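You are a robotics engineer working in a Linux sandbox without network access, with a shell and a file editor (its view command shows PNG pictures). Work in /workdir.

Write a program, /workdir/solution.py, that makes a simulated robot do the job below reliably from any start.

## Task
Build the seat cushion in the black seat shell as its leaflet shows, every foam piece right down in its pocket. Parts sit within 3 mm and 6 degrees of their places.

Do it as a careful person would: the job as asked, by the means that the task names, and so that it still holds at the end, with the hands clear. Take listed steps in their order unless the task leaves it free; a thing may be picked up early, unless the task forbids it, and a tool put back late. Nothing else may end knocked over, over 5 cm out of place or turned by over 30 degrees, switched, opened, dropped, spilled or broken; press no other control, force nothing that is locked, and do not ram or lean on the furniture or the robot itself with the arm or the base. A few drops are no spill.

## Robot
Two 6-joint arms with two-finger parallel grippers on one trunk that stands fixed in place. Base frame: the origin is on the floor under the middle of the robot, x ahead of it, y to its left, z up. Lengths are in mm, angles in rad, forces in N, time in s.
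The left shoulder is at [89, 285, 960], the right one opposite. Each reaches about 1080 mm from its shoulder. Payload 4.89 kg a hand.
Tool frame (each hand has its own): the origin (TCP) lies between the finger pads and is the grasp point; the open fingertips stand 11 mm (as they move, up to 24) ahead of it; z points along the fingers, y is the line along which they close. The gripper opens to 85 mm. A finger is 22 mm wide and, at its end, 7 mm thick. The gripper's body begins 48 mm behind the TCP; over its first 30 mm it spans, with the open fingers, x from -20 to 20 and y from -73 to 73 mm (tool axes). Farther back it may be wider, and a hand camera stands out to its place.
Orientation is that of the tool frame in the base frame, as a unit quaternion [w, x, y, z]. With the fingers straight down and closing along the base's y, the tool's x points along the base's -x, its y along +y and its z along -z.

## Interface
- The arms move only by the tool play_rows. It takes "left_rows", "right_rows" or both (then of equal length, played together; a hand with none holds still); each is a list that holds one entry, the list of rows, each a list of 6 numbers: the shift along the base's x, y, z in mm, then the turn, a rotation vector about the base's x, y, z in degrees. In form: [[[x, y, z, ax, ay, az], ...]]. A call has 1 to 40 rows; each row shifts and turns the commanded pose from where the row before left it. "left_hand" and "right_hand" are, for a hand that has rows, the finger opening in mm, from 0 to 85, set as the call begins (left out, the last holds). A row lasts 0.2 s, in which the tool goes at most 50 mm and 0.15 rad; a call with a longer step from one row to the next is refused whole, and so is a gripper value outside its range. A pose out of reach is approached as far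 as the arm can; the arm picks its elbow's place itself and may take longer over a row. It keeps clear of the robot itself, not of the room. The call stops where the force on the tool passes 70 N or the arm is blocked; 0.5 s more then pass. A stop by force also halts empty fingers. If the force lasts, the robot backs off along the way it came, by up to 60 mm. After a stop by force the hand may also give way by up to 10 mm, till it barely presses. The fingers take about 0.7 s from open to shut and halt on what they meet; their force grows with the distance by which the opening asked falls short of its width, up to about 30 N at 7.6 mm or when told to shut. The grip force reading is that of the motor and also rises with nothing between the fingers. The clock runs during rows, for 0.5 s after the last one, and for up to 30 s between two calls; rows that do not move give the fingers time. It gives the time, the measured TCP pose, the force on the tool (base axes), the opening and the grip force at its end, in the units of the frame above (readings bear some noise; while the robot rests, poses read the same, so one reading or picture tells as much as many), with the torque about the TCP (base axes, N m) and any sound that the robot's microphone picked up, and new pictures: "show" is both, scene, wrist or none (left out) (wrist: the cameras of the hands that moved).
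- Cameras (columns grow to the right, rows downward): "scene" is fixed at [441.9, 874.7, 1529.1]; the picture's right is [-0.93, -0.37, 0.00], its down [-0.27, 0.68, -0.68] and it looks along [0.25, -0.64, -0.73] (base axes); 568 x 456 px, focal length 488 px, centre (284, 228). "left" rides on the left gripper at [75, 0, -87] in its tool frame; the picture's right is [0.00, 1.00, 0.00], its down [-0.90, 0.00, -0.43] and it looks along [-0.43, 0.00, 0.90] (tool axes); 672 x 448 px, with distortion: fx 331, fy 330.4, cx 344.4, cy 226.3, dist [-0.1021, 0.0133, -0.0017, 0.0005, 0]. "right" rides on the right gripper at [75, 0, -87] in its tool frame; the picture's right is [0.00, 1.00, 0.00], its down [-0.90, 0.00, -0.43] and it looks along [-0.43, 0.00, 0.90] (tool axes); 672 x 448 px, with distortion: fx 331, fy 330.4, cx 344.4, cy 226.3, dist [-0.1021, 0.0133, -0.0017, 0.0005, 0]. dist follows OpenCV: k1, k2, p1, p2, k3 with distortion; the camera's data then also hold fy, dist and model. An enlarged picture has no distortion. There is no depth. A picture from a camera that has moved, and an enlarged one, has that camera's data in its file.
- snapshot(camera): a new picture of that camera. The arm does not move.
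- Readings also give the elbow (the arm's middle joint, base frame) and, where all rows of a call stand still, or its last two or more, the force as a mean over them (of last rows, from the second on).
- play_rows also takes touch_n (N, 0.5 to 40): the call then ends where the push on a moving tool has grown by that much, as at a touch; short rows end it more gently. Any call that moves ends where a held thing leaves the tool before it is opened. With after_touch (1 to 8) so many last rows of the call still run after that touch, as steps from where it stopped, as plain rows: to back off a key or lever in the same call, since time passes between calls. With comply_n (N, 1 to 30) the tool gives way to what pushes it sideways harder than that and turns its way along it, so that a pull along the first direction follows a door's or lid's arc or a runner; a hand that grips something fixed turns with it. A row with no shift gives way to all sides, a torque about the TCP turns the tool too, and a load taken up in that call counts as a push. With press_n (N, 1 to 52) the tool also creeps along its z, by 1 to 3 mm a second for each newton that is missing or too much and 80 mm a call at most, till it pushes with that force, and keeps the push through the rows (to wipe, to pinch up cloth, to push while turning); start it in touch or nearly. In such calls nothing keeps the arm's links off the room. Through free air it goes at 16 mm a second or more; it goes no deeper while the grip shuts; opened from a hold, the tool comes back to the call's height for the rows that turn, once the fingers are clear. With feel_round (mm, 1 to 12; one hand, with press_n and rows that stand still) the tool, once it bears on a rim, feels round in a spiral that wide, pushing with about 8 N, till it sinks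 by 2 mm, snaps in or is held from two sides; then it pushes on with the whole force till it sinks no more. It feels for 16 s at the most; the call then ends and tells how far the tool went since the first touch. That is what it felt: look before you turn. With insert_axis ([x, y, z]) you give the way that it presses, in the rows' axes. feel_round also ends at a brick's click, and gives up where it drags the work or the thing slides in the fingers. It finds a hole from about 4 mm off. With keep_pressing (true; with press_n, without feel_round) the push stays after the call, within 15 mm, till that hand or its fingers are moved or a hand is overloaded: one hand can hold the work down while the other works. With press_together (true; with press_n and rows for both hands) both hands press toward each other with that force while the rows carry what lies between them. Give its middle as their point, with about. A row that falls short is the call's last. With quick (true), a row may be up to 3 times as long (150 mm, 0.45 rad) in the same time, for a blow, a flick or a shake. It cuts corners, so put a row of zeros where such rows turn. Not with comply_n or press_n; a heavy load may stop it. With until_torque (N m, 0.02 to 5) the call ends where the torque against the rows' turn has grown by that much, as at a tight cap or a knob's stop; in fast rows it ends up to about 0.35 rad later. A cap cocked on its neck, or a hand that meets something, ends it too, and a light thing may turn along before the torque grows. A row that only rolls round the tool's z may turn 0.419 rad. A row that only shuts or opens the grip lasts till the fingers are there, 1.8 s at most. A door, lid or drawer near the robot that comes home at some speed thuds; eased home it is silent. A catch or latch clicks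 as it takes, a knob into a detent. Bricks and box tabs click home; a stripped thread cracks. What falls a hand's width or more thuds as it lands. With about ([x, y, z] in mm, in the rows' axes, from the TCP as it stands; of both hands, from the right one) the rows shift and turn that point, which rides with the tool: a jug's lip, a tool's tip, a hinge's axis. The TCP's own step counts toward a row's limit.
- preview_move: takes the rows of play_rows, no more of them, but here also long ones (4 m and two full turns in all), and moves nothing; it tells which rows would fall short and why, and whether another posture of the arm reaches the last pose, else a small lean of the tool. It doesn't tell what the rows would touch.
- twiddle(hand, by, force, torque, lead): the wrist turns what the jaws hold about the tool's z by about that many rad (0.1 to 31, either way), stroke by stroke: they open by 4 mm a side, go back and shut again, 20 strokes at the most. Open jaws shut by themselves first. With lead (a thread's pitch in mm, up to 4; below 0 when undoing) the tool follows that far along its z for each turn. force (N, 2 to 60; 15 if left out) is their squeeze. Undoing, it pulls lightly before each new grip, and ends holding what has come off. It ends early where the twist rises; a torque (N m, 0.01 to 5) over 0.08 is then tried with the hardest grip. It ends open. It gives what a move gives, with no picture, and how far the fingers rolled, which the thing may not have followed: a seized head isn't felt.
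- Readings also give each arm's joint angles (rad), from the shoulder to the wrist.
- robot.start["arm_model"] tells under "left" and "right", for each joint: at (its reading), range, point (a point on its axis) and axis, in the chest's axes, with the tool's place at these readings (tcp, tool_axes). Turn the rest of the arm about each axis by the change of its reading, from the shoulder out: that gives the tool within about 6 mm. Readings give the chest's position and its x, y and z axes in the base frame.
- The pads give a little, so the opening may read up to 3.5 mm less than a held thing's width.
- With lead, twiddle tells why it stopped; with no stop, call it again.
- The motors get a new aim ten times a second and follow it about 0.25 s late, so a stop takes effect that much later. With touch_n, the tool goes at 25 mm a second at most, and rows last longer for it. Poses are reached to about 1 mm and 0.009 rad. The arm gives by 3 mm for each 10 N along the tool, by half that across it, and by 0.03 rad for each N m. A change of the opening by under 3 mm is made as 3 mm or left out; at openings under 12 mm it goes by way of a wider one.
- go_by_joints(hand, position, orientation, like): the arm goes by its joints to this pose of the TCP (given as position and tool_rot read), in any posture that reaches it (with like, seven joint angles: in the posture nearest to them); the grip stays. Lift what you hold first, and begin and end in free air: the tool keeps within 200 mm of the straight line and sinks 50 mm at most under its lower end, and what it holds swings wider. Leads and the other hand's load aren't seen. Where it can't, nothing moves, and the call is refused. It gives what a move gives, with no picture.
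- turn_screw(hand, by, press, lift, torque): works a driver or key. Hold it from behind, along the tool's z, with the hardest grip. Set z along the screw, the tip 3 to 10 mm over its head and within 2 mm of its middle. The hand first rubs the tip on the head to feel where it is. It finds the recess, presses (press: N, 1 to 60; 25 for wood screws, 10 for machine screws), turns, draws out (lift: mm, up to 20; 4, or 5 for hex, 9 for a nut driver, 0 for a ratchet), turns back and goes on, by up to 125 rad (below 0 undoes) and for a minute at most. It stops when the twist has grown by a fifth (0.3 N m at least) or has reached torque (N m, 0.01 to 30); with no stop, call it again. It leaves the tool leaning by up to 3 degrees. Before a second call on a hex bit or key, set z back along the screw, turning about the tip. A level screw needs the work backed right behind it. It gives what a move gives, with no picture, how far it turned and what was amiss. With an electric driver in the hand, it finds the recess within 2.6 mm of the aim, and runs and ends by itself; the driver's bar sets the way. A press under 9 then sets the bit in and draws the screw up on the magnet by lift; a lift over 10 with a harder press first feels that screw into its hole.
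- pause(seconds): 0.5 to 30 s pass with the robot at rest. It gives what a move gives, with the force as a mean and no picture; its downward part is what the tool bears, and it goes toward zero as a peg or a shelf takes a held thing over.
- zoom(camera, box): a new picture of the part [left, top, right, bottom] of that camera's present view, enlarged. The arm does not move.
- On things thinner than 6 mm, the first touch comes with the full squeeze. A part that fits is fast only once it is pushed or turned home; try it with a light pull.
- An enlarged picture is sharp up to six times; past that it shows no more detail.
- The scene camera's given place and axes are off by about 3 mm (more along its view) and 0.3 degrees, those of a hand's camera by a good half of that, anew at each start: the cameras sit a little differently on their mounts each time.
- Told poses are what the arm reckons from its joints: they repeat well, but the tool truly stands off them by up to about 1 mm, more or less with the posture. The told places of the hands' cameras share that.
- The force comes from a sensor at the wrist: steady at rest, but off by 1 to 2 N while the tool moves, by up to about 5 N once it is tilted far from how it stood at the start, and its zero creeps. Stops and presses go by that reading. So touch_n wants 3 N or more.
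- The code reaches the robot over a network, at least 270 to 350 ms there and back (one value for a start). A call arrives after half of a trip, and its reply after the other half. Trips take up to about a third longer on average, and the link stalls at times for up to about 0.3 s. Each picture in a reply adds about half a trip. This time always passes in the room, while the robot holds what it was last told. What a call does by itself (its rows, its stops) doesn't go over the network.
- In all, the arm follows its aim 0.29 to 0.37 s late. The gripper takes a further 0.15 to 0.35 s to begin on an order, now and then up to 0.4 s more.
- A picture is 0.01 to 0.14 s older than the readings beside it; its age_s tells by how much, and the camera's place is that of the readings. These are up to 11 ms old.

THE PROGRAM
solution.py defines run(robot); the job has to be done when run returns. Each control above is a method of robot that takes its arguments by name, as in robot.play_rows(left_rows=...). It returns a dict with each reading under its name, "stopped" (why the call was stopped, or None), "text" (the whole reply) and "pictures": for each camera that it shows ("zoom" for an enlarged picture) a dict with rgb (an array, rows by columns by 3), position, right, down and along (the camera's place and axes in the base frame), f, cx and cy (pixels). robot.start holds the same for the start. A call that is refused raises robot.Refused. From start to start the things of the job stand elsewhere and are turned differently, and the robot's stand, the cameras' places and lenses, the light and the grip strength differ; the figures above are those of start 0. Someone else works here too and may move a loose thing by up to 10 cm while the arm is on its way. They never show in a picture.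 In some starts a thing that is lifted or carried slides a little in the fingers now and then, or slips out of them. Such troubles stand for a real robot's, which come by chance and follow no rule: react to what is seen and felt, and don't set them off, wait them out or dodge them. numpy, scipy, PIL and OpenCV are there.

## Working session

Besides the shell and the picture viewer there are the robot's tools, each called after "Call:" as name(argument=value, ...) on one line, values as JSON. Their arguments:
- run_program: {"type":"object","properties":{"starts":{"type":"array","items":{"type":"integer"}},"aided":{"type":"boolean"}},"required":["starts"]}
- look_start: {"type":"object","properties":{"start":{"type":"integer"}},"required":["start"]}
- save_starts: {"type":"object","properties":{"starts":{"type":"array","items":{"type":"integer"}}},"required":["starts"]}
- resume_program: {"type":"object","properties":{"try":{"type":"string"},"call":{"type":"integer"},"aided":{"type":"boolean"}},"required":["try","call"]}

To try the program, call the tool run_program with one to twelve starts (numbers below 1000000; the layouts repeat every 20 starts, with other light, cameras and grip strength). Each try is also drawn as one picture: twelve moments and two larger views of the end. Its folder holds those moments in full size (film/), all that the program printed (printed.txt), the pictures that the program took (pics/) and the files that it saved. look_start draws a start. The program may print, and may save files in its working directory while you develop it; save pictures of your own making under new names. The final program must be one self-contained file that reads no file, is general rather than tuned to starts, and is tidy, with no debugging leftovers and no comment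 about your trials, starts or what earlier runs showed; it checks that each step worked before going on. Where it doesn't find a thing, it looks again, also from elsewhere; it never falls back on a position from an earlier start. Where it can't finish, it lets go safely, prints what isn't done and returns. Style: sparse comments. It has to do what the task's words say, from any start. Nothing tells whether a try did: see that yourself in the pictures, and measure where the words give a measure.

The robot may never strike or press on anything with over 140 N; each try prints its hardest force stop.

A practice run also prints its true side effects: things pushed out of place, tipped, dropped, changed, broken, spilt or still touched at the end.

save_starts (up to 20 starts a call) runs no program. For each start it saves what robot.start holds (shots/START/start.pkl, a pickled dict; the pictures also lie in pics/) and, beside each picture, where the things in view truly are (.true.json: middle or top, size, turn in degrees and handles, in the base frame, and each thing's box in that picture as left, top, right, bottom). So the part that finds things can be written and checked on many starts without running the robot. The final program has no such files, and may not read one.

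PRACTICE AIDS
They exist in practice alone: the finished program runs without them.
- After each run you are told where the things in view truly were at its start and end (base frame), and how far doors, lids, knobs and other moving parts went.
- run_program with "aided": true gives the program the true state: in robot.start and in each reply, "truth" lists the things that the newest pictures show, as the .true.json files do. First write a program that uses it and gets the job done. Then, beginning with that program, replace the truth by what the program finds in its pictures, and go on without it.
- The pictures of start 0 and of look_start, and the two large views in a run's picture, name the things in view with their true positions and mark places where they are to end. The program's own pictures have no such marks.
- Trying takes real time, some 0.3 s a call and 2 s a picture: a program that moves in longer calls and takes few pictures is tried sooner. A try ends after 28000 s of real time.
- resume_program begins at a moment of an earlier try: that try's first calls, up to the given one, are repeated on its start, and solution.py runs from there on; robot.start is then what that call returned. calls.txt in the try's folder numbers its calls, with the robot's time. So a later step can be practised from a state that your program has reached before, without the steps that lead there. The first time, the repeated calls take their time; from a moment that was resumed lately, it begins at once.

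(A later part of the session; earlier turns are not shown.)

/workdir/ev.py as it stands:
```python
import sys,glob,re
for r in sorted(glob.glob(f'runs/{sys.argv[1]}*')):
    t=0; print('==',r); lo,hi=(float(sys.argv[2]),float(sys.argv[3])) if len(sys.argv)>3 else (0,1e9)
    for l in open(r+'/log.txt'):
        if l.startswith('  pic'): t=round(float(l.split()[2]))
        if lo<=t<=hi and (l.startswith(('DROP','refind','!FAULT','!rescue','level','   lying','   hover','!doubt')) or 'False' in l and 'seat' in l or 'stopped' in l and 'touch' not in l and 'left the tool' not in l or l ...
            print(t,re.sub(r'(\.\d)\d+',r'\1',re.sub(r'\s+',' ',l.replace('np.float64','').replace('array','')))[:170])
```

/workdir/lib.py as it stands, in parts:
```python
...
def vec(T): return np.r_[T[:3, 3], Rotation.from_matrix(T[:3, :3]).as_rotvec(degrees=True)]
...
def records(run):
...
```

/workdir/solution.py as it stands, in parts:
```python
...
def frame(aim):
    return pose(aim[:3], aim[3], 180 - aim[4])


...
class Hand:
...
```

```bash
cd /workdir && cat picat.py grid.py; python ev.py 011_start175 1194 1262 all; python ev.py 011_start171 1225 1290 all; python ev.py 011_start171 631 665 all
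```

```text
from lib import *
import sys
def at(run,t): return min(records(run),key=lambda r:abs(r['t']-t))['file']
if __name__=='__main__': print(' '.join(at(sys.argv[1],float(t)) for t in sys.argv[2:]))
import sys, numpy as np
from PIL import Image
out=sys.argv[1]; n=int(sys.argv[2]); ims=[Image.open(f).convert('RGB') for f in sys.argv[3:]]
w=max(i.width for i in ims); h=max(i.height for i in ims)
G=Image.new('RGB',(w*n,h*((len(ims)+n-1)//n)))
for k,i in enumerate(ims): G.paste(i,(w*(k%n),h*(k//n)))
G.save(out)
== runs/011_start175
1194  pic left 1193.6 observe [619.7 292.6 940.1 0. 0. ] 
1194  shell [-0.0 0.0 -0.1 0.0 0.1 -0.0] 0.7 692 [0.1 0.0 0.2] 
1194  lying grey [690.7 277.3 788.8] [680.6 298.5 752.4 23.9 0.2 -0.9] lean 23.9 0.9 476 0.9 
1194 !rescue grey lean 23.9 ('left', ([678.2, 281.9, 811.4, -1.0, 40. ]), 0, 22, 52) 
1203  pic left 1203.0 rescue [678.2 281.9 901.4 -1.0 40. ] 
1203  hover [-1.7 1.1 1.6] 0.9 140 
1203  stopped: stopped in row 17 (left hand): touch [678.1 282.4 844.4 -1.0 40.1] 52.9 [-0.1 -1.9 1.3] 
1203 !examine grey [680.6 283.5 786.2 ] 
1213  pic left 1213.4 observe [690.6 403.5 940.1 0. 0. ] 
1216  pic left 1216.3 observe [740.6 283.5 940.1 0. 0. ] 
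1219  pic left 1219.3 observe [690.6 163.5 940.1 0. 0. ] 
1222  pic left 1222.5 observe [620.6 283.5 940.1 0. 0. ] 
1222  shell [-0.2 0.1 0.1 0.0 0.2 0.0] 0.7 678 [0.1 0.0 0.2] 
1222  lying grey [687.8 279.5 786.9] [680.4 304.7 755.1 0.3 -45.4 173.4] lean 29.3 0.9 480 0.9 
1222 !rescue grey lean 29.3 ('right', ([678.0, 284.6, 812.3, -0.8, 40. ]), 0, 22, 52) 
1238  pic right 1238.1 rescue [678.0 284.6 902.3 -0.8 40. ] 
1238  hover [ 0.9 -2.7 0.2] 0.9 148 
1238  stopped: stopped in row 18 (right hand): touch [678.8 281.7 843.7 -0.6 40.1] 52.5 [-1.8 -0.3 1.4] 
1238 !examine grey [680.4 286.6 787.2] 
1254  pic left 1253.7 observe [690.4 406.6 940.1 0. 0. ] 
1257  pic left 1256.7 observe [740.4 286.6 940.1 0. 0. ] 
1260  pic left 1259.5 observe [690.4 166.6 940.1 0. 0. ] 
== runs/011_start171
1225  pic left 1225.4 observe [467.4 100.0 940.3 0. 0. ] 
1225  shell [ 1.1 0.6 -1.3 -0.0 -0.1 0.1 ] 0.7 644 [0.1 0.1 0.2] 
1225  lying grey [582.4 69.0 789.7] [578.3 56.2 756.6 -22.0 -2.6 -9.6] lean 22.2 0.8 396 0.9 
1225 !rescue grey lean 22.2 ('left', ([560.1, 75.1, 800.5, -10.7 , 0. ]), 0, 22, 32) 
1236  pic left 1235.8 rescue [560.1 75.1 890.5 -10.7 0. ] 
1236  hover [-0.1 0.5 -0.4 ] 0.9 125 
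1236  stopped: stopped in row 12 (left hand): touch [560.3 75.6 854.8 -10.9 0.0] 32.4 [-0.7 -0.3 0.8] 
1236 !examine grey [577.8 70.2 790.7] 
1245  pic left 1244.9 observe [587.8 190.2 940.3 0. 0. ] 
1248  pic left 1247.9 observe [637.8 70.2 940.3 0. 0. ] 
1251  pic left 1251.2 observe [587.8 -49.7 940.3 0. 0. ] 
1254  pic left 1254.4 observe [517.8 70.2 940.3 0. 0. ] 
1254  shell [-0.2 0.1 -1.1 -0.1 -0.1 -0. ] 0.7 744 [0.1 0.0 0.2] 
1254  lying grey [574.8 69.0 783.6] [577.4 53.1 756.9 -3.0 35.4 165.1] lean 24.2 0.9 473 0.9 
1254 !rescue grey lean 24.2 ('left', ([554.3 , 75.0, 813.4, -12.3, 40. ]), 0, 22, 52) 
1266  pic left 1266.2 rescue [554.3 75.0 903.4 -12.3 40. ] 
1266  hover [ 1.1 0.1 -0.5] 0.8 141 
1266  stopped: stopped in row 17 (left hand): touch [554.1 76.2 849.3 -12.1 40.0] 52.4 [-1.1 -0.1 -0.2] 
1266 !examine grey [577.6 68.2 790.6] 
1277  pic left 1276.7 observe [587.6 188.2 940.3 0. 0. ] 
1280  pic left 1279.7 observe [637.6 68.2 940.3 0. 0. ] 
1283  pic left 1283.0 observe [587.6 -51.7 940.3 0. 0. ] 
1286  pic left 1286.2 observe [517.6 68.2 940.3 0. 0. ] 
1286  shell [ 0.2 -0.1 -0.6 -0.1 -0.1 -0. ] 0.8 746 [0.1 0.0 0.2] 
1286  lying grey [577.1 68.6 784.0] [577.4 52.8 757.3 -24.3 -2.0 -10.9] lean 24.3 0.9 485 0.9 
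1286 !rescue grey lean 24.3 ('right', ([554.3, 74.8, 813.8 , -12.1, 40. ]), 0, 22, 52) 
== runs/011_start171
631  pic left 630.7 observe [484.9 190.8 940.3 0. 0. ] 
631  shell [ 0.0 -0.4 0.4 0.0 -0.1 0.0] 0.6 574 [0.1 0.1 0.1] 
631  lying grey [496.4 225.1 801.4] [477.3 189.8 814.1 1.1 134.5 118.3] lean 97.3 0.9 535 0.9 
631 !rescue grey lean 97.3 ('left', ([444.3 , 231.1, 811.8, -1.1 , -50. ]), 1, 82, 85) 
642  pic left 642.4 rescue [444.3 231.1 901.8 -1.1 -50. ] 
642  hover [1. 0.5 1.5 ] 1.0 104 
642  stopped: stopped in row 23 (left hand): touch [444.4 230.4 822.4 -1.2 -50.0] 85.2 [0.5 0.6 2.2] 
642 !examine grey [478.0 226.4 809.4] 
654  pic left 654.5 observe [488.0 346.4 940.3 0. 0. ] 
658  pic left 657.7 observe [538.0 226.4 940.3 0. 0. ] 
661  pic left 660.9 observe [488.0 106.4 940.3 0. 0. ] 
664  pic left 664.1 observe [418.0 226.4 940.3 0. 0. ] 
664  shell [ 0.2 -1.2 0.6 -0.0 -0.2 0.0] 0.5 434 [0.1 0.1 0.2] 
664  lying grey [478.0 226.5 796.6] [477.6 189.6 814.7 1.4 135.4 117.8] lean 97.9 0.8 581 0.9 
664 !rescue grey lean 97.9 ('left', ([453.7, 230.7, 815.7 , -0.9, -60. ]), 1, 82, 85) 
```

```bash
cd /workdir && python ev.py 011_start169 885 1010 all | cut -c1-200; grep -n "" runs/011_start169/calls.txt | sed -n '1,3p'; awk '{print}' runs/011_start169/calls.txt | tail -45 | cut -c1-260
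```

```text
== runs/011_start169
885  pic left 884.7 observe [598.7 24.9 951.0 0. 0. ] 
885  shell [-0.2 0.2 0.1 -0.0 -0.0 -0.0] 0.9 877 [0.1 0.0 0.1] 
885  lying grey [768.7 -3.3 789.1] [732.4 3.9 805.5 124.8 -11.5 118.8] lean 92.8 0.8 347 0.8 
885 !rescue grey lean 92.8 ('right', ([741.8 , 2.1, 829.8 , 169.4, 20. ]), 0, 24, 54) 
911  pic right 910.6 rescue [741.8 2.1 919.8 169.4 20. ] 
911  hover [ 5.1 0.6 -1.0] 0.9 103 
911  shut 23.9 43.6 
911  stopped: fell short [678.1 167.8 936.5 71.7 -10.8] 23.9 [ 0.7 -0.1 1. ] 
911  stopped: fell short [676.5 167.2 938.6 71.2 -10.8] 23.9 [0.9 0. 0.4] 
911  set down 152.9 [598.6 387.1 785.6 -60. -52.8] False 
911  stopped: fell short [677. 165.4 938.4 69.8 -10.9] 23.9 [0.3 0.9 0.9] 
911  stopped: fell short [677. 164.2 937.5 68.4 -11.2 ] 23.9 [0.5 0.8 0.2] 
911  set down 151.8 [792.1 82.6 785.6 -90. -52.8] False 
911  stopped: fell short [677.3 163.3 936.7 67.6 -11.2] 23.9 [1.1 1.2 0.6] 
911  stopped: fell short [677.2 163.5 937.5 66.6 -11.0] 23.9 [2. 0.1 1. ] 
911  set down 151.8 [792.1 202.6 785.6 -90. -52.8] False 
911  stopped: fell short [676.3 163.3 936.1 66.1 -11.3] 23.9 [1.3 0.8 0.8] 
911  stopped: fell short [675.6 163.7 936.3 65.0 -11.3] 23.9 [0.7 0.8 0.9] 
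911  set down 150.6 [692.1 392.6 785.6 -90. -52.8] False 
911  stopped: fell short [673.4 164.9 935.7 64.1 -11.4] 23.9 [0.5 0.2 0. ] 
911  stopped: fell short [671.7 166.5 935.4 63.1 -11.3] 23.9 [0.4 0.4 0. ] 
911  set down 149.7 [518.6 447.1 785.6 -60. -52.8] False 
945  pic right 944.8 observe [605.6 -95.7 932.1 120. -52.8] 
945  set down -12.3 [605.6 -95.7 785.6 120. -52.8] False 
960  pic right 959.9 observe [805.6 -25.7 893.2 120. -52.8] 
960  set down -12.8 [805.6 -25.7 785.6 120. -52.8] False 
980  pic right 979.6 observe [ 759.3 -184.3 938.1 0. 20.1] 
980  stopped: stopped in row 30 (right hand): touch [ 759.4 -182.9 829.9 0.2 20.1] 23.9 [0.1 1.3 2.3] 
980  set down -1.0 [ 759.3 -184.3 830.9 0. 20.1] True 
980 !examine grey [ 732.1 -184.3 804.8] 
996  pic right 996.0 observe [742.1 -64.3 951.0 0. 0. ] 
999  pic right 999.1 observe [ 792.1 -184.3 951.0 0. 0. ] 
1002  pic right 1002.4 observe [ 713.9 -248.1 951.0 0. 0. ] 
1005  pic right 1005.3 observe [ 672.1 -184.3 951.0 0. 0. ] 
1005  shell [-1.9 1.2 -0.0 0. 0.0 0.2] 0.8 208 [0.5 0.4 0.9 ] 
1005  lying grey [ 722.5 -183.5 811.0] [ 764.2 -181.7 804.2 0.6 -92.4 0.3] lean 92.4 0.9 446 0.9 
1:1 4.0 s play_rows
2:2 7.0 s play_rows
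3:3 9.6 s play_rows
283 847.5 s play_rows
284 849.5 s play_rows
285 852.7 s play_rows
286 854.9 s play_rows
287 858.5 s play_rows
288 860.1 s play_rows
289 862.7 s play_rows
290 863.9 s play_rows
291 868.3 s play_rows
292 870.3 s play_rows
293 873.1 s play_rows
294 875.1 s play_rows
295 878.2 s play_rows
296 881.5 s play_rows
297 884.7 s play_rows
298 904.6 s play_rows
299 910.6 s play_rows
300 916.4 s play_rows
301 919.0 s play_rows
302 920.2 s play_rows
303 922.4 s play_rows
304 927.4 s play_rows
305 928.9 s play_rows
306 930.3 s play_rows
307 931.7 s play_rows
308 933.1 s play_rows
309 934.5 s play_rows
310 935.9 s play_rows
311 937.3 s play_rows
312 938.7 s play_rows
313 940.3 s play_rows
314 944.8 s play_rows
315 954.9 s play_rows
316 959.9 s play_rows
317 968.5 s play_rows
318 979.6 s play_rows
319 987.6 s play_rows
320 990.2 s play_rows
321 991.8 s play_rows
322 993.8 s play_rows
323 996.0 s play_rows
324 999.1 s play_rows
325 1002.4 s play_rows
326 1005.3 s play_rows
327 1009.2 s play_rows
```

```bash
cd /workdir && cp solution.py /tmp/sol_harness.py && cat src/*.py devhead.py > solution.py && cat >> solution.py <<'EOF'
def run(robot):
    h = Hand(robot, 'right')
    print(robot.start['text'][:1500])
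    aim = h.aim.copy(); end = np.array([598.6, 387.1, 936, -60., -52.8])
    rows = []; goal = h.goal
    for a in np.linspace(aim, end, 20)[1:]:
        T = frame(a); rows.append([*(T[:3,3]-goal[:3,3]).tolist(), *Rotation.from_matrix(T[:3,:3]@goal[:3,:3].T).as_rotvec(degrees=True).tolist()]); goal = T
    print(robot.preview_move(right_rows=[rows])['text'][:1500])
    print(robot.start.get('arm_model'))
EOF
```

```text
(no output)
```

Call:
resume_program(try="011_start169", call=304)

```text
start 169: the program ran to its end; ended at 928 s after 1 calls; force stops 0; side effects: cushion guide is still touched; picture: runs/012_start169/film.png
truly, at the start (base frame, mm): black seat shell middle [626.0, 177.0, 748.0], turned -89.0 degrees; green foam cell middle [491.0, 387.0, 768.0], turned 180.0 degrees; blue foam cell middle [677.0, 507.0, 765.0], turned 35.0 degrees; green foam cell middle [825.0, -82.0, 768.0], turned 36.0 degrees; green foam cell middle [508.0, 538.0, 768.0], turned -157.0 degrees; green foam cell middle [489.0, -32.0, 768.0], turned 155.0 degrees; yellow foam cell middle [466.0, 307.0, 762.0], turned 4.0 degrees; blue foam cell middle [803.0, 276.0, 765.0], turned -139.0 degrees; green foam cell middle [824.0, 138.0, 768.0], turned -69.0 degrees; blue foam cell middle [567.0, 396.0, 765.0], turned 70.0 degrees; yellow foam cell middle [606.0, -100.0, 762.0], turned -99.0 degrees; yellow foam cell middle [718.0, 416.0, 762.0], turned 119.0 degrees; blue foam cell middle [815.0, 474.0, 765.0], turned -121.0 degrees; grey hip guide middle [838.0, -219.0, 781.0], turned -54.0 degrees; grey hip guide middle [692.0, -173.0, 781.0], turned 92.0 degrees; orange knee pommel middle [720.0, -82.0, 782.0], turned 94.0 degrees
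truly, at the end (base frame, mm): black seat shell middle [579.0, 147.0, 748.0], turned -88.0 degrees; green foam cell middle [603.0, 60.0, 774.0], turned -178.0 degrees; blue foam cell middle [655.0, 236.0, 771.0], turned 2.0 degrees; green foam cell middle [546.0, 59.0, 774.0], turned -88.0 degrees; green foam cell middle [543.0, 117.0, 774.0], turned -178.0 degrees; green foam cell middle [540.0, 233.0, 774.0], turned -178.0 degrees; yellow foam cell middle [658.0, 179.0, 768.0], turned 2.0 degrees; blue foam cell middle [602.0, 119.0, 771.0], turned -88.0 degrees; green foam cell middle [597.0, 235.0, 774.0], turned -88.0 degrees; blue foam cell middle [661.0, 63.0, 771.0], turned 2.0 degrees; yellow foam cell middle [599.0, 177.0, 768.0], turned -88.0 degrees; yellow foam cell middle [659.0, 120.0, 768.0], turned 92.0 degrees; blue foam cell middle [541.0, 175.0, 771.0], turned -88.0 degrees; grey hip guide middle [838.0, -219.0, 781.0], turned -54.0 degrees; grey hip guide middle [663.0, 121.0, 924.0], turned -18.0 degrees; orange knee pommel middle [720.0, -82.0, 782.0], turned 94.0 degrees
ft_torque: [0.15, -0.07, 0.01]
left_width: 85.3
left_gripper_force: 0.0
left_joint angles: [-0.578, -0.059, 0.0, 1.785, 1.723, 1.574, -0.571]
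left_elbow: [43.0, 400.0, 1384.0]
right_position: [678.2, 167.7, 936.4]
right_tool_rot: [-0.075, -0.583, 0.807, -0.058]
right_wrist_force: [0.7, -0.1, 1.0]
right_ft_torque: [0.07, 0.06, -0.03]
right_width: 23.9
right_gripper_force: 43.9
right_joint angles: [0.635, 1.255, 0.0, 0.065, 1.168, 1.686, -0.607]
right_elbow: [381.1, -175.1, 1091.9]
right hand out of reach, approached as far as the arm can: row 19 (row 19: joint 3 at its end (1 is at the shoulder); short by 11.0 mm and 0.105 rad)
right joints allow a turn about the tool's z of: [3.665, -2.443]
chest position: [-0.2, -0.1, 959.9]
chest axes: [[1.0, 0.0, 0.0], [0.0, 1.0, 0.0], [0.0, 0.0, 1.0]]
right hand would fall short: row 1, 2, 3, 4, 5, 6, 7, 8, 9, 10, 11, 12, 13, 14, 15, 16 (row 1: joint 3 at its end (1 is at the shoulder); short by 11.0 mm and 0.105 rad; another posture of the arm reaches the last pose)
{'left': {'at': [-0.42202, 0.05707, 0.0, 1.8504, 1.90747, 1.57027, -0.4222], 'range': [[-2.96706, 2.96706], [-1.65806, 1.95477], [0.0, 0.0], [0.03491, 2.86234], [-1.15192, 4.76475], [-2.96706, 2.96706], [-3.05433, 3.05433]], 'point': [[60.0, 420.0, 0.0], [116.5, 294.1, 0.0], [116.5, 294.1, 0.0], [85.0, 423.5, 424.3], [422.5, 575.1, 294.9], [474.5, 459.2, 294.9], [565.8, 500.1, 194.9]], 'axis': [[0.0, 0.0, -1.0], [-0.4096, 0.9123, 0.0], [0.0, 0.0, 0.0], [-0.4096, 0.9123, 0.0], [0.4096, -0.9123, 0.0], [0.9123, 0.4096, 0.0001], [-0.0003, 0.0004, 1.0]], 'slides': [False, False, False, False, False, False, False], 'tcp': [565.8, 500.1, 52.8], 'tool_axes': [[-1.0, 0.0002, -0.0003], [0.0002, 1.0, -0.0004], [0.0003, -0.0004, -1.0]]}, 'right': {'at': [0.3084, 0.26389, 0.0, 1.45648, 1.72089, 1.5708, 0.30823], 'range': [[-2.96706, 2.96706], [-1.65806, 1.95477], [0.0, 0.0], [0.03491, 2.86234], [-1.15192, 4.76475], [-2.96706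, 2.96706], [-3.05433, 3.05433]], 'point': [[60.0, -420.0, 0.0], [18.1, -288.5, 0.0], [18.1, -288.5, 0.0], [163.5, -379.7, 410.3], [532.8, -262.0, 351.9], [494.3, -141.0, 351.9], [589.6, -110.6, 252.0]], 'axis': [[0.0, 0.0, 1.0], [-0.3035, 0.9528, 0.0], [0.0, 0.0, 0.0], [-0.3035, 0.9528, 0.0], [0.3035, -0.9528, 0.0], [-0.9528, -0.3035, -0.0006], [0.0006, 0.0002, -1.0]], 'slides': [False, False, False, False, False, False, False], 'tcp': [589.7, -110.6, 109.9], 'tool_axes': [[-1.0, -0.0002, -0.0006], [-0.0002, 1.0, 0.0002], [0.0006, 0.0002, -1.0]]}}
```

```bash
cd /workdir && cat lib.py | head -60; python - <<'EOF'
from lib import *
for run,t0,col in (('011_start162',654,'green'),('011_start163',643,'green'),('011_start178',900,'grey')):
    print(run)
    for r in records(run):
        if t0-8<r['t']<t0+32:
            print(round(r['t']), r['who'], round(r['width']), r['T'][:3,3].round(), [ [round(v) for v in x.get('middle',x.get('top'))] for x in (r['truth'] or []) if col in x['name']] if r['truth'] else None)
EOF
```

```text
import glob
exec(''.join(open(f).read() for f in sorted(glob.glob('/workdir/src/*.py'))))
import json,re
from PIL import Image
def load(path):
    d=json.load(open(path[:-4]+'.json')); d['rgb']=np.array(Image.open(path).convert('RGB')); return d
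KIND={'yellow':YELLOW,'blue':BLUE,'green':GREEN,'grey':GUIDE,'orange':POMMEL,'black':SHELL}
def true_things(i):
    from tr import truth
    out=[]
    for t in truth(i%20):
        b=KIND[t['name'].split()[0]]; out.append((b,pose([*t['centre'][:2],740],t['yaw']+(90 if b is GUIDE else 0))))
    return out
def draw(v,items,k=1,gain=1.5):
    im=cv2.resize(np.clip(v.rgb*gain,0,255).astype(np.uint8),None,fx=k,fy=k,interpolation=cv2.INTER_CUBIC)
    for b,T,*c in items:
        for p in outline(v,b.boxes,T,3.)[1]: cv2.circle(im,tuple(np.round((p+.5)*k-.5).astype(int).tolist()),0 if k<2 else 1,c[0] if c else (255,0,255),-1)
    return im
np.set_printoptions(precision=2,suppress=True,linewidth=200)
def log(*a): print(*a)
def vec(T): return np.r_[T[:3, 3], Rotation.from_matrix(T[:3, :3]).as_rotvec(degrees=True)]
import pickle
K={k.colour:k for k in KINDS}
def records(run):
    R=pickle.load(open(run+'/rec.pkl','rb'))
    files=sorted(glob.glob(run+'/pics/*.png'),key=lambda f:int(f.split('/')[-1].split('_')[0]))[3:]
    eyes=[np.array(json.load(open(f[:-4]+'.json'))['position']) for f in files]; k=0
    for r in R:
        while np.abs(eyes[k]-r['eye']).max()>0.06: k+=1
        while k+1<len(files) and np.abs(eyes[k+1]-r['eye']).max()<0.06 and not any(np.abs(q['eye']-r['eye']).max()<0.06 and q is not r for q in R): k+=1
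        r['file']=files[k]; k=min(k+1,len(files)-1)
    return R
_W={}
def rview(r,R=None):
    key=(r['file'].split('/')[1],r['hand'])
    v=View(load(r['file']),_W.get(key)); v.eye+=r.get('err',0)*r['T'][:3,2]; v.hide([(gripper(r['width']),r['T'])])
    if R is not None and key not in _W and r['hand']=='left': _W[key]=View(load(R[0]['file'])).wood; return rview(r)
    return v
011_start162Traceback (most recent call last):
  File "<stdin>", line 4, in <module>
  File "/workdir/lib.py", line 25, in records
    R=pickle.load(open(run+'/rec.pkl','rb'))
                  ~~~~^^^^^^^^^^^^^^^^^^^^^
FileNotFoundError: [Errno 2] No such file or directory: '011_start162/rec.pkl'
```

```bash
cd /workdir && python - <<'EOF'
from lib import *
for run,t0,col in (('011_start162',654,'green'),('011_start163',643,'green'),('011_start178',900,'grey')):
    print(run)
    R=records('runs/'+run)
    for r in R:
        if t0-8<r['t']<t0+32:
            print(round(r['t']), r['who'], round(r['width']), r['T'][:3,3].round(), r['file'][-14:], [ [round(v) for v in x.get('centre',x.get('middle'))] for x in (r['truth'] or []) if col in x['name']] if r['truth'] else None)
EOF
```

```text
011_start162
648 observe 54 [416. 148. 886.] s/259_left.png [[509, 356, 768], [703, -81, 768], [550, 444, 768], [419, 148, 768], [597, 216, 774]]
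654 pick 54 [416. 147. 796.] s/261_left.png [[509, 356, 768], [703, -81, 768], [550, 444, 768], [419, 148, 768], [597, 216, 774]]
669 observe 85 [585. 171. 951.] s/269_left.png [[509, 356, 768], [703, -81, 768], [550, 444, 768], [-3, 485, 28], [597, 216, 774]]
672 observe 85 [635.  52. 950.] s/270_left.png [[509, 356, 768], [703, -81, 768], [550, 444, 768], [-3, 485, 28], [597, 216, 774]]
675 observe 85 [585. -69. 950.] s/271_left.png [[509, 356, 768], [703, -81, 768], [550, 444, 768], [-3, 485, 28], [597, 216, 774]]
678 observe 85 [515.  52. 951.] s/272_left.png [[509, 356, 768], [703, -81, 768], [550, 444, 768], [-3, 485, 28], [597, 216, 774]]
682 observe 54 [506. 356. 886.] s/273_left.png [[509, 356, 768], [703, -81, 768], [550, 444, 768], [-3, 485, 28], [597, 216, 774]]
011_start163
637 observe 54 [596. 445. 876.] s/252_left.png [[598, 444, 768], [948, 141, 768], [886, 393, 768], [750, 247, 774], [1004, -111, 768]]
643 pick 54 [596. 444. 786.] s/254_left.png [[598, 444, 768], [948, 141, 768], [886, 393, 768], [750, 247, 774], [1004, -111, 768]]
660 observe 85 [723. 283. 941.] s/262_left.png [[-83, 514, 23], [948, 141, 768], [886, 393, 768], [750, 247, 774], [1004, -111, 768]]
663 observe 85 [774. 162. 941.] s/263_left.png [[-83, 514, 23], [948, 141, 768], [886, 393, 768], [750, 247, 774], [1004, -111, 768]]
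666 observe 85 [724.  43. 940.] s/264_left.png [[-83, 514, 23], [948, 141, 768], [886, 393, 768], [750, 247, 774], [1004, -111, 768]]
670 observe 85 [654. 163. 941.] s/265_left.png [[-83, 514, 23], [948, 141, 768], [886, 393, 768], [750, 247, 774], [1004, -111, 768]]
674 observe 54 [884. 394. 876.] s/266_left.png [[-83, 514, 23], [948, 141, 768], [886, 393, 768], [750, 247, 774], [1004, -111, 768]]
011_start178
893 observe 40 [509.  28. 905.] s/353_left.png [[509, 27, 781], [628, 28, 781]]
900 pick 40 [509.  28. 816.] s/355_left.png [[509, 27, 781], [628, 28, 781]]
915 observe 85 [553. 249. 940.] s/362_left.png [[402, 742, 12], [628, 28, 781]]
918 observe 85 [602. 129. 940.] s/363_left.png [[402, 742, 12], [628, 28, 781]]
921 observe 85 [552.   9. 940.] s/364_left.png [[402, 742, 12], [628, 28, 781]]
924 observe 85 [483. 130. 940.] s/365_left.png [[402, 742, 12], [628, 28, 781]]
930 observe 40 [631.  32. 906.] s/366_left.png [[402, 742, 12], [628, 28, 781]]
```

```bash
cd /workdir && awk '$2>650 && $2<672' runs/011_start162/calls.txt; cat > solution.py <<'EOF'
def run(robot):
    r = robot.start
    print(r['time_s'], r['left_position'], r['left_width'], r['left_gripper_force'], r['left_wrist_force'])
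    r = robot.snapshot(camera='left'); r = robot.snapshot(camera='scene')
    print([t['centre'] for t in r['truth'] if 'green' in t['name']])
EOF
```

```text
214 650.7 s play_rows
215 654.5 s play_rows
216 656.1 s play_rows
217 658.5 s play_rows
218 659.6 s play_rows
219 662.4 s play_rows
220 664.6 s play_rows
221 667.3 s play_rows
222 669.3 s play_rows
```

Call:
resume_program(try="011_start162", call=221, aided=true)

```text
start 162: the program ran to its end; ended at 669 s after 2 calls; force stops 0; side effects: cushion cell on the floor; picture: runs/013_start162/film.png
truly, at the start (base frame, mm): black seat shell middle [579.0, 160.0, 748.0], turned -90.0 degrees; green foam cell middle [509.0, 356.0, 768.0], turned -80.0 degrees; blue foam cell middle [502.0, 547.0, 765.0], turned 104.0 degrees; green foam cell middle [703.0, -81.0, 768.0], turned 95.0 degrees; green foam cell middle [550.0, 444.0, 768.0], turned 54.0 degrees; green foam cell middle [419.0, 148.0, 768.0], turned -82.0 degrees; yellow foam cell middle [597.0, 361.0, 762.0], turned 7.0 degrees; blue foam cell middle [748.0, 127.0, 765.0], turned -113.0 degrees; green foam cell middle [601.0, -87.0, 768.0], turned -81.0 degrees; blue foam cell middle [448.0, 445.0, 765.0], turned -151.0 degrees; yellow foam cell middle [462.0, -39.0, 762.0], turned -174.0 degrees; yellow foam cell middle [714.0, 511.0, 762.0], turned 27.0 degrees; blue foam cell middle [730.0, 410.0, 765.0], turned -13.0 degrees; grey hip guide middle [516.0, -178.0, 781.0], turned -33.0 degrees; grey hip guide middle [839.0, -112.0, 781.0], turned -167.0 degrees; orange knee pommel middle [706.0, -158.0, 782.0], turned -150.0 degrees
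truly, at the end (base frame, mm): black seat shell middle [575.0, 130.0, 748.0], turned -90.0 degrees; green foam cell middle [509.0, 356.0, 768.0], turned -80.0 degrees; blue foam cell middle [597.0, 101.0, 771.0], turned 90.0 degrees; green foam cell middle [703.0, -81.0, 768.0], turned 95.0 degrees; green foam cell middle [550.0, 444.0, 768.0], turned 54.0 degrees; yellow foam cell middle [654.0, 159.0, 768.0], turned 0.0 degrees; blue foam cell middle [654.0, 42.0, 771.0], turned -90.0 degrees; green foam cell middle [597.0, 216.0, 774.0], turned -90.0 degrees; blue foam cell middle [655.0, 216.0, 771.0], turned 180.0 degrees; yellow foam cell middle [597.0, 159.0, 768.0], turned 0.0 degrees; yellow foam cell middle [655.0, 101.0, 768.0], turned 0.0 degrees; blue foam cell middle [735.0, 426.0, 765.0], turned -33.0 degrees; grey hip guide middle [516.0, -178.0, 781.0], turned -33.0 degrees; grey hip guide middle [839.0, -112.0, 781.0], turned -167.0 degrees; orange knee pommel middle [706.0, -158.0, 782.0], turned -150.0 degrees; white spares box right side middle [462.0, -588.0, 741.0], turned to 0.0 degrees (shut 90.0, open 0.0)
truly, parts that move: white spares box right side turns from 90 (shut) to 0 (open) degrees: 0 at the start, 0 to 0 on the way, 0 at the end
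667.3 [574.9, 51.9, 903.5] 0.0 15.7 [-0.2, 0.4, 0.4]
[[509.0, 356.0, 768.0], [703.0, -81.0, 768.0], [550.0, 444.0, 768.0], [-3.0, 485.0, 28.0], [597.0, 216.0, 774.0]]
```

Call:
resume_program(try="011_start162", call=220, aided=true)

```text
start 162: the program ran to its end; ended at 666 s after 2 calls; force stops 0; side effects: cushion cell on the floor; picture: runs/014_start162/film.png
truly, at the start (base frame, mm): black seat shell middle [579.0, 160.0, 748.0], turned -90.0 degrees; green foam cell middle [509.0, 356.0, 768.0], turned -80.0 degrees; blue foam cell middle [502.0, 547.0, 765.0], turned 104.0 degrees; green foam cell middle [703.0, -81.0, 768.0], turned 95.0 degrees; green foam cell middle [550.0, 444.0, 768.0], turned 54.0 degrees; green foam cell middle [419.0, 148.0, 768.0], turned -82.0 degrees; yellow foam cell middle [597.0, 361.0, 762.0], turned 7.0 degrees; blue foam cell middle [748.0, 127.0, 765.0], turned -113.0 degrees; green foam cell middle [601.0, -87.0, 768.0], turned -81.0 degrees; blue foam cell middle [448.0, 445.0, 765.0], turned -151.0 degrees; yellow foam cell middle [462.0, -39.0, 762.0], turned -174.0 degrees; yellow foam cell middle [714.0, 511.0, 762.0], turned 27.0 degrees; blue foam cell middle [730.0, 410.0, 765.0], turned -13.0 degrees; grey hip guide middle [516.0, -178.0, 781.0], turned -33.0 degrees; grey hip guide middle [839.0, -112.0, 781.0], turned -167.0 degrees; orange knee pommel middle [706.0, -158.0, 782.0], turned -150.0 degrees
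truly, at the end (base frame, mm): black seat shell middle [575.0, 130.0, 748.0], turned -90.0 degrees; green foam cell middle [509.0, 356.0, 768.0], turned -80.0 degrees; blue foam cell middle [597.0, 101.0, 771.0], turned 90.0 degrees; green foam cell middle [703.0, -81.0, 768.0], turned 95.0 degrees; green foam cell middle [550.0, 444.0, 768.0], turned 54.0 degrees; yellow foam cell middle [654.0, 159.0, 768.0], turned 0.0 degrees; blue foam cell middle [654.0, 42.0, 771.0], turned -90.0 degrees; green foam cell middle [597.0, 216.0, 774.0], turned -90.0 degrees; blue foam cell middle [655.0, 216.0, 771.0], turned 180.0 degrees; yellow foam cell middle [597.0, 159.0, 768.0], turned 0.0 degrees; yellow foam cell middle [655.0, 101.0, 768.0], turned 0.0 degrees; blue foam cell middle [735.0, 426.0, 765.0], turned -33.0 degrees; grey hip guide middle [516.0, -178.0, 781.0], turned -33.0 degrees; grey hip guide middle [839.0, -112.0, 781.0], turned -167.0 degrees; orange knee pommel middle [706.0, -158.0, 782.0], turned -150.0 degrees; white spares box right side middle [462.0, -588.0, 741.0], turned to 0.0 degrees (shut 90.0, open 0.0)
truly, parts that move: white spares box right side turns from 90 (shut) to 0 (open) degrees: 0 at the start, 0 to 0 on the way, 0 at the end
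664.6 [574.9, 51.9, 903.5] 70.9 0.2 [-0.5, 0.4, 0.3]
[[509.0, 356.0, 768.0], [703.0, -81.0, 768.0], [550.0, 444.0, 768.0], [-3.0, 485.0, 28.0], [597.0, 216.0, 774.0]]
```

Call:
resume_program(try="011_start162", call=219, aided=true)

```text
start 162: the program ran to its end; ended at 664 s after 2 calls; force stops 0; side effects: cushion cell is still touched; picture: runs/015_start162/film.png
truly, at the start (base frame, mm): black seat shell middle [579.0, 160.0, 748.0], turned -90.0 degrees; green foam cell middle [509.0, 356.0, 768.0], turned -80.0 degrees; blue foam cell middle [502.0, 547.0, 765.0], turned 104.0 degrees; green foam cell middle [703.0, -81.0, 768.0], turned 95.0 degrees; green foam cell middle [550.0, 444.0, 768.0], turned 54.0 degrees; green foam cell middle [419.0, 148.0, 768.0], turned -82.0 degrees; yellow foam cell middle [597.0, 361.0, 762.0], turned 7.0 degrees; blue foam cell middle [748.0, 127.0, 765.0], turned -113.0 degrees; green foam cell middle [601.0, -87.0, 768.0], turned -81.0 degrees; blue foam cell middle [448.0, 445.0, 765.0], turned -151.0 degrees; yellow foam cell middle [462.0, -39.0, 762.0], turned -174.0 degrees; yellow foam cell middle [714.0, 511.0, 762.0], turned 27.0 degrees; blue foam cell middle [730.0, 410.0, 765.0], turned -13.0 degrees; grey hip guide middle [516.0, -178.0, 781.0], turned -33.0 degrees; grey hip guide middle [839.0, -112.0, 781.0], turned -167.0 degrees; orange knee pommel middle [706.0, -158.0, 782.0], turned -150.0 degrees
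truly, at the end (base frame, mm): black seat shell middle [575.0, 130.0, 748.0], turned -90.0 degrees; green foam cell middle [509.0, 356.0, 768.0], turned -80.0 degrees; blue foam cell middle [596.0, 101.0, 771.0], turned 90.0 degrees; green foam cell middle [703.0, -81.0, 768.0], turned 95.0 degrees; green foam cell middle [550.0, 444.0, 768.0], turned 54.0 degrees; green foam cell middle [535.0, 78.0, 874.0], turned -87.0 degrees; yellow foam cell middle [654.0, 159.0, 768.0], turned 0.0 degrees; blue foam cell middle [654.0, 42.0, 771.0], turned -90.0 degrees; green foam cell middle [597.0, 216.0, 774.0], turned -90.0 degrees; blue foam cell middle [655.0, 216.0, 771.0], turned 180.0 degrees; yellow foam cell middle [597.0, 159.0, 768.0], turned 0.0 degrees; yellow foam cell middle [655.0, 101.0, 768.0], turned 0.0 degrees; blue foam cell middle [735.0, 426.0, 765.0], turned -33.0 degrees; grey hip guide middle [516.0, -178.0, 781.0], turned -33.0 degrees; grey hip guide middle [839.0, -112.0, 781.0], turned -167.0 degrees; orange knee pommel middle [706.0, -158.0, 782.0], turned -150.0 degrees
662.4 [532.2, 77.3, 903.2] 25.2 28.1 [-0.3, 0.8, 0.7]
[[509.0, 356.0, 768.0], [703.0, -81.0, 768.0], [550.0, 444.0, 768.0], [535.0, 78.0, 874.0], [597.0, 216.0, 774.0]]
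```

```bash
cd /workdir && cat sub.py tresc.py; python - <<'EOF'
from lib import *
R=records('runs/011_start165')
r=min(R,key=lambda r:abs(r['t']-740)); print(r['file'], vec(r['shell']), [(c,vec(T).round()) for c,T in r['loose']])
print([ (x['name'],x['centre'],x.get('yaw')) for x in r['truth'] if 'cell' not in x['name']])
import subprocess
fs=[q['file'] for q in R if 712<q['t']<728]; print(fs)
subprocess.run(['python','grid.py','view/g.png','2',*fs[:4]])
EOF
```

```text
def sub(f,a,b,n=1):
    f='/workdir/src/'+f if not f.startswith(('/','.')) else f
    s=open(f).read(); assert s.count(a)==n,(f,s.count(a),a); open(f,'w').write(s.replace(a,b))
def between(f,a,b,new):
    f='/workdir/src/'+f; s=open(f).read(); i=s.index(a); j=s.index(b,i) if b else len(s); open(f,'w').write(s[:i]+new+s[j:])
from lib import *
import pickle,time,sys
from multiprocessing import Pool
def job(i):
    s=pickle.load(open(f'shots/{i}/start.pkl','rb')); TT=true_things(i); S0=[T for b,T in TT if b is SHELL][0]
    class R: start=s
    V=[View(s['pictures']['scene'])]+[Hand(R,h).view() for h in HANDS]; L=find_leaflet(V,S0); rng=np.random.default_rng(i+int(sys.argv[1])); lines=[]
    for case in range(4):
        B=Bench(S0,L); B.loose=[Part(b,T,300) for b,T in TT if b is not SHELL]; B.hull=ConvexHull(np.vstack([B.hull.points]+[p.T[:2,3] for p in B.loose]))
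        B.bare[:]=np.min([b.distance(apply(inverse(S0),B.grid+[0,0,3])) for b in SHELL.boxes],0)>0
        n=(rng.integers(12),rng.integers(12),12+rng.integers(2),14)[case]; seq=sum(STEPS,[])
        for j,(kind,place) in enumerate(seq[:n+1]):
            c=[p for p in B.loose if p.kind is kind]; p=c[rng.integers(len(c))]; B.lift(p)
            if j<n: B.seated.append((kind,place))
        rs=rests(kind); up,mv,_=rs[1] if case==1 and i%2 else rs[4+rng.integers(2)] if kind is GUIDE else rs[2+rng.integers(4)]
        for _ in range(200):
            T=np.eye(4); T[:3,:3]=(Rotation.from_euler('z',rng.uniform(0,6.3))*Rotation.align_vectors([UP],[up])[0]).as_matrix()
            spot=p.T[:3,3]+rng.uniform(0,1)*(apply(S0,place[:3,3])-p.T[:3,3])+[*rng.normal(0,15,2),0]
            T[:3,3]=[*(spot-apply(T,kind.middle))[:2],740-lowest(kind.boxes,T)]
            if clearance(apply(T,skin(kind.boxes)),B.obstacles())>0: break
        part=Part(kind,T,300,True); B.loose.append(part); out=f'{i} {kind.colour} m{mv} at {spot[:2].round()} top {T[:2,2].round(1)}:'; t=time.time(); hand='left'
        for k in range(6):
            w=plan_rescue(B,part,hand)
            if w is None: out+=' NONE'; break
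            hand,h,o=w; c,aim,new=best_spot(B,hand,h.load,part.T[:3,3],but=part); B.lift(part); B.loose.append(new); part=new
            out+=f' {hand[0]}({h.aim[3]:.0f},{h.aim[4]:.0f},w{h.load.width}+{o-h.load.width})>({aim[3]:.0f},{aim[4]:.0f})m{h.moves}'
            if not new.stray: break
        lines.append(out+f' {time.time()-t:.0f}s')
    return lines
if __name__=='__main__':
    for l in Pool(2).imap(job,range(int(sys.argv[2]),int(sys.argv[3]))): print('\n'.join(l),flush=True)
runs/011_start165/pics/318_right.png [468.66 112.   740.49   0.     0.   -88.97] [('orange', array([ 359., -268.,  740.,    0.,    0.,  142.])), ('grey', array([319.,  20., 740.,   0.,   0.,  94.]))]
[('black seat shell', [471.0, 111.0, 748.0], -89.0), ('grey hip guide', [318.0, 17.0, 781.0], -176.0), ('grey hip guide', [637.0, 80.0, 752.0], -177.0), ('orange knee pommel', [361.0, -269.0, 782.0], 142.0)]
['runs/011_start165/pics/311_right.png', 'runs/011_start165/pics/312_right.png', 'runs/011_start165/pics/313_right.png', 'runs/011_start165/pics/314_right.png']
```

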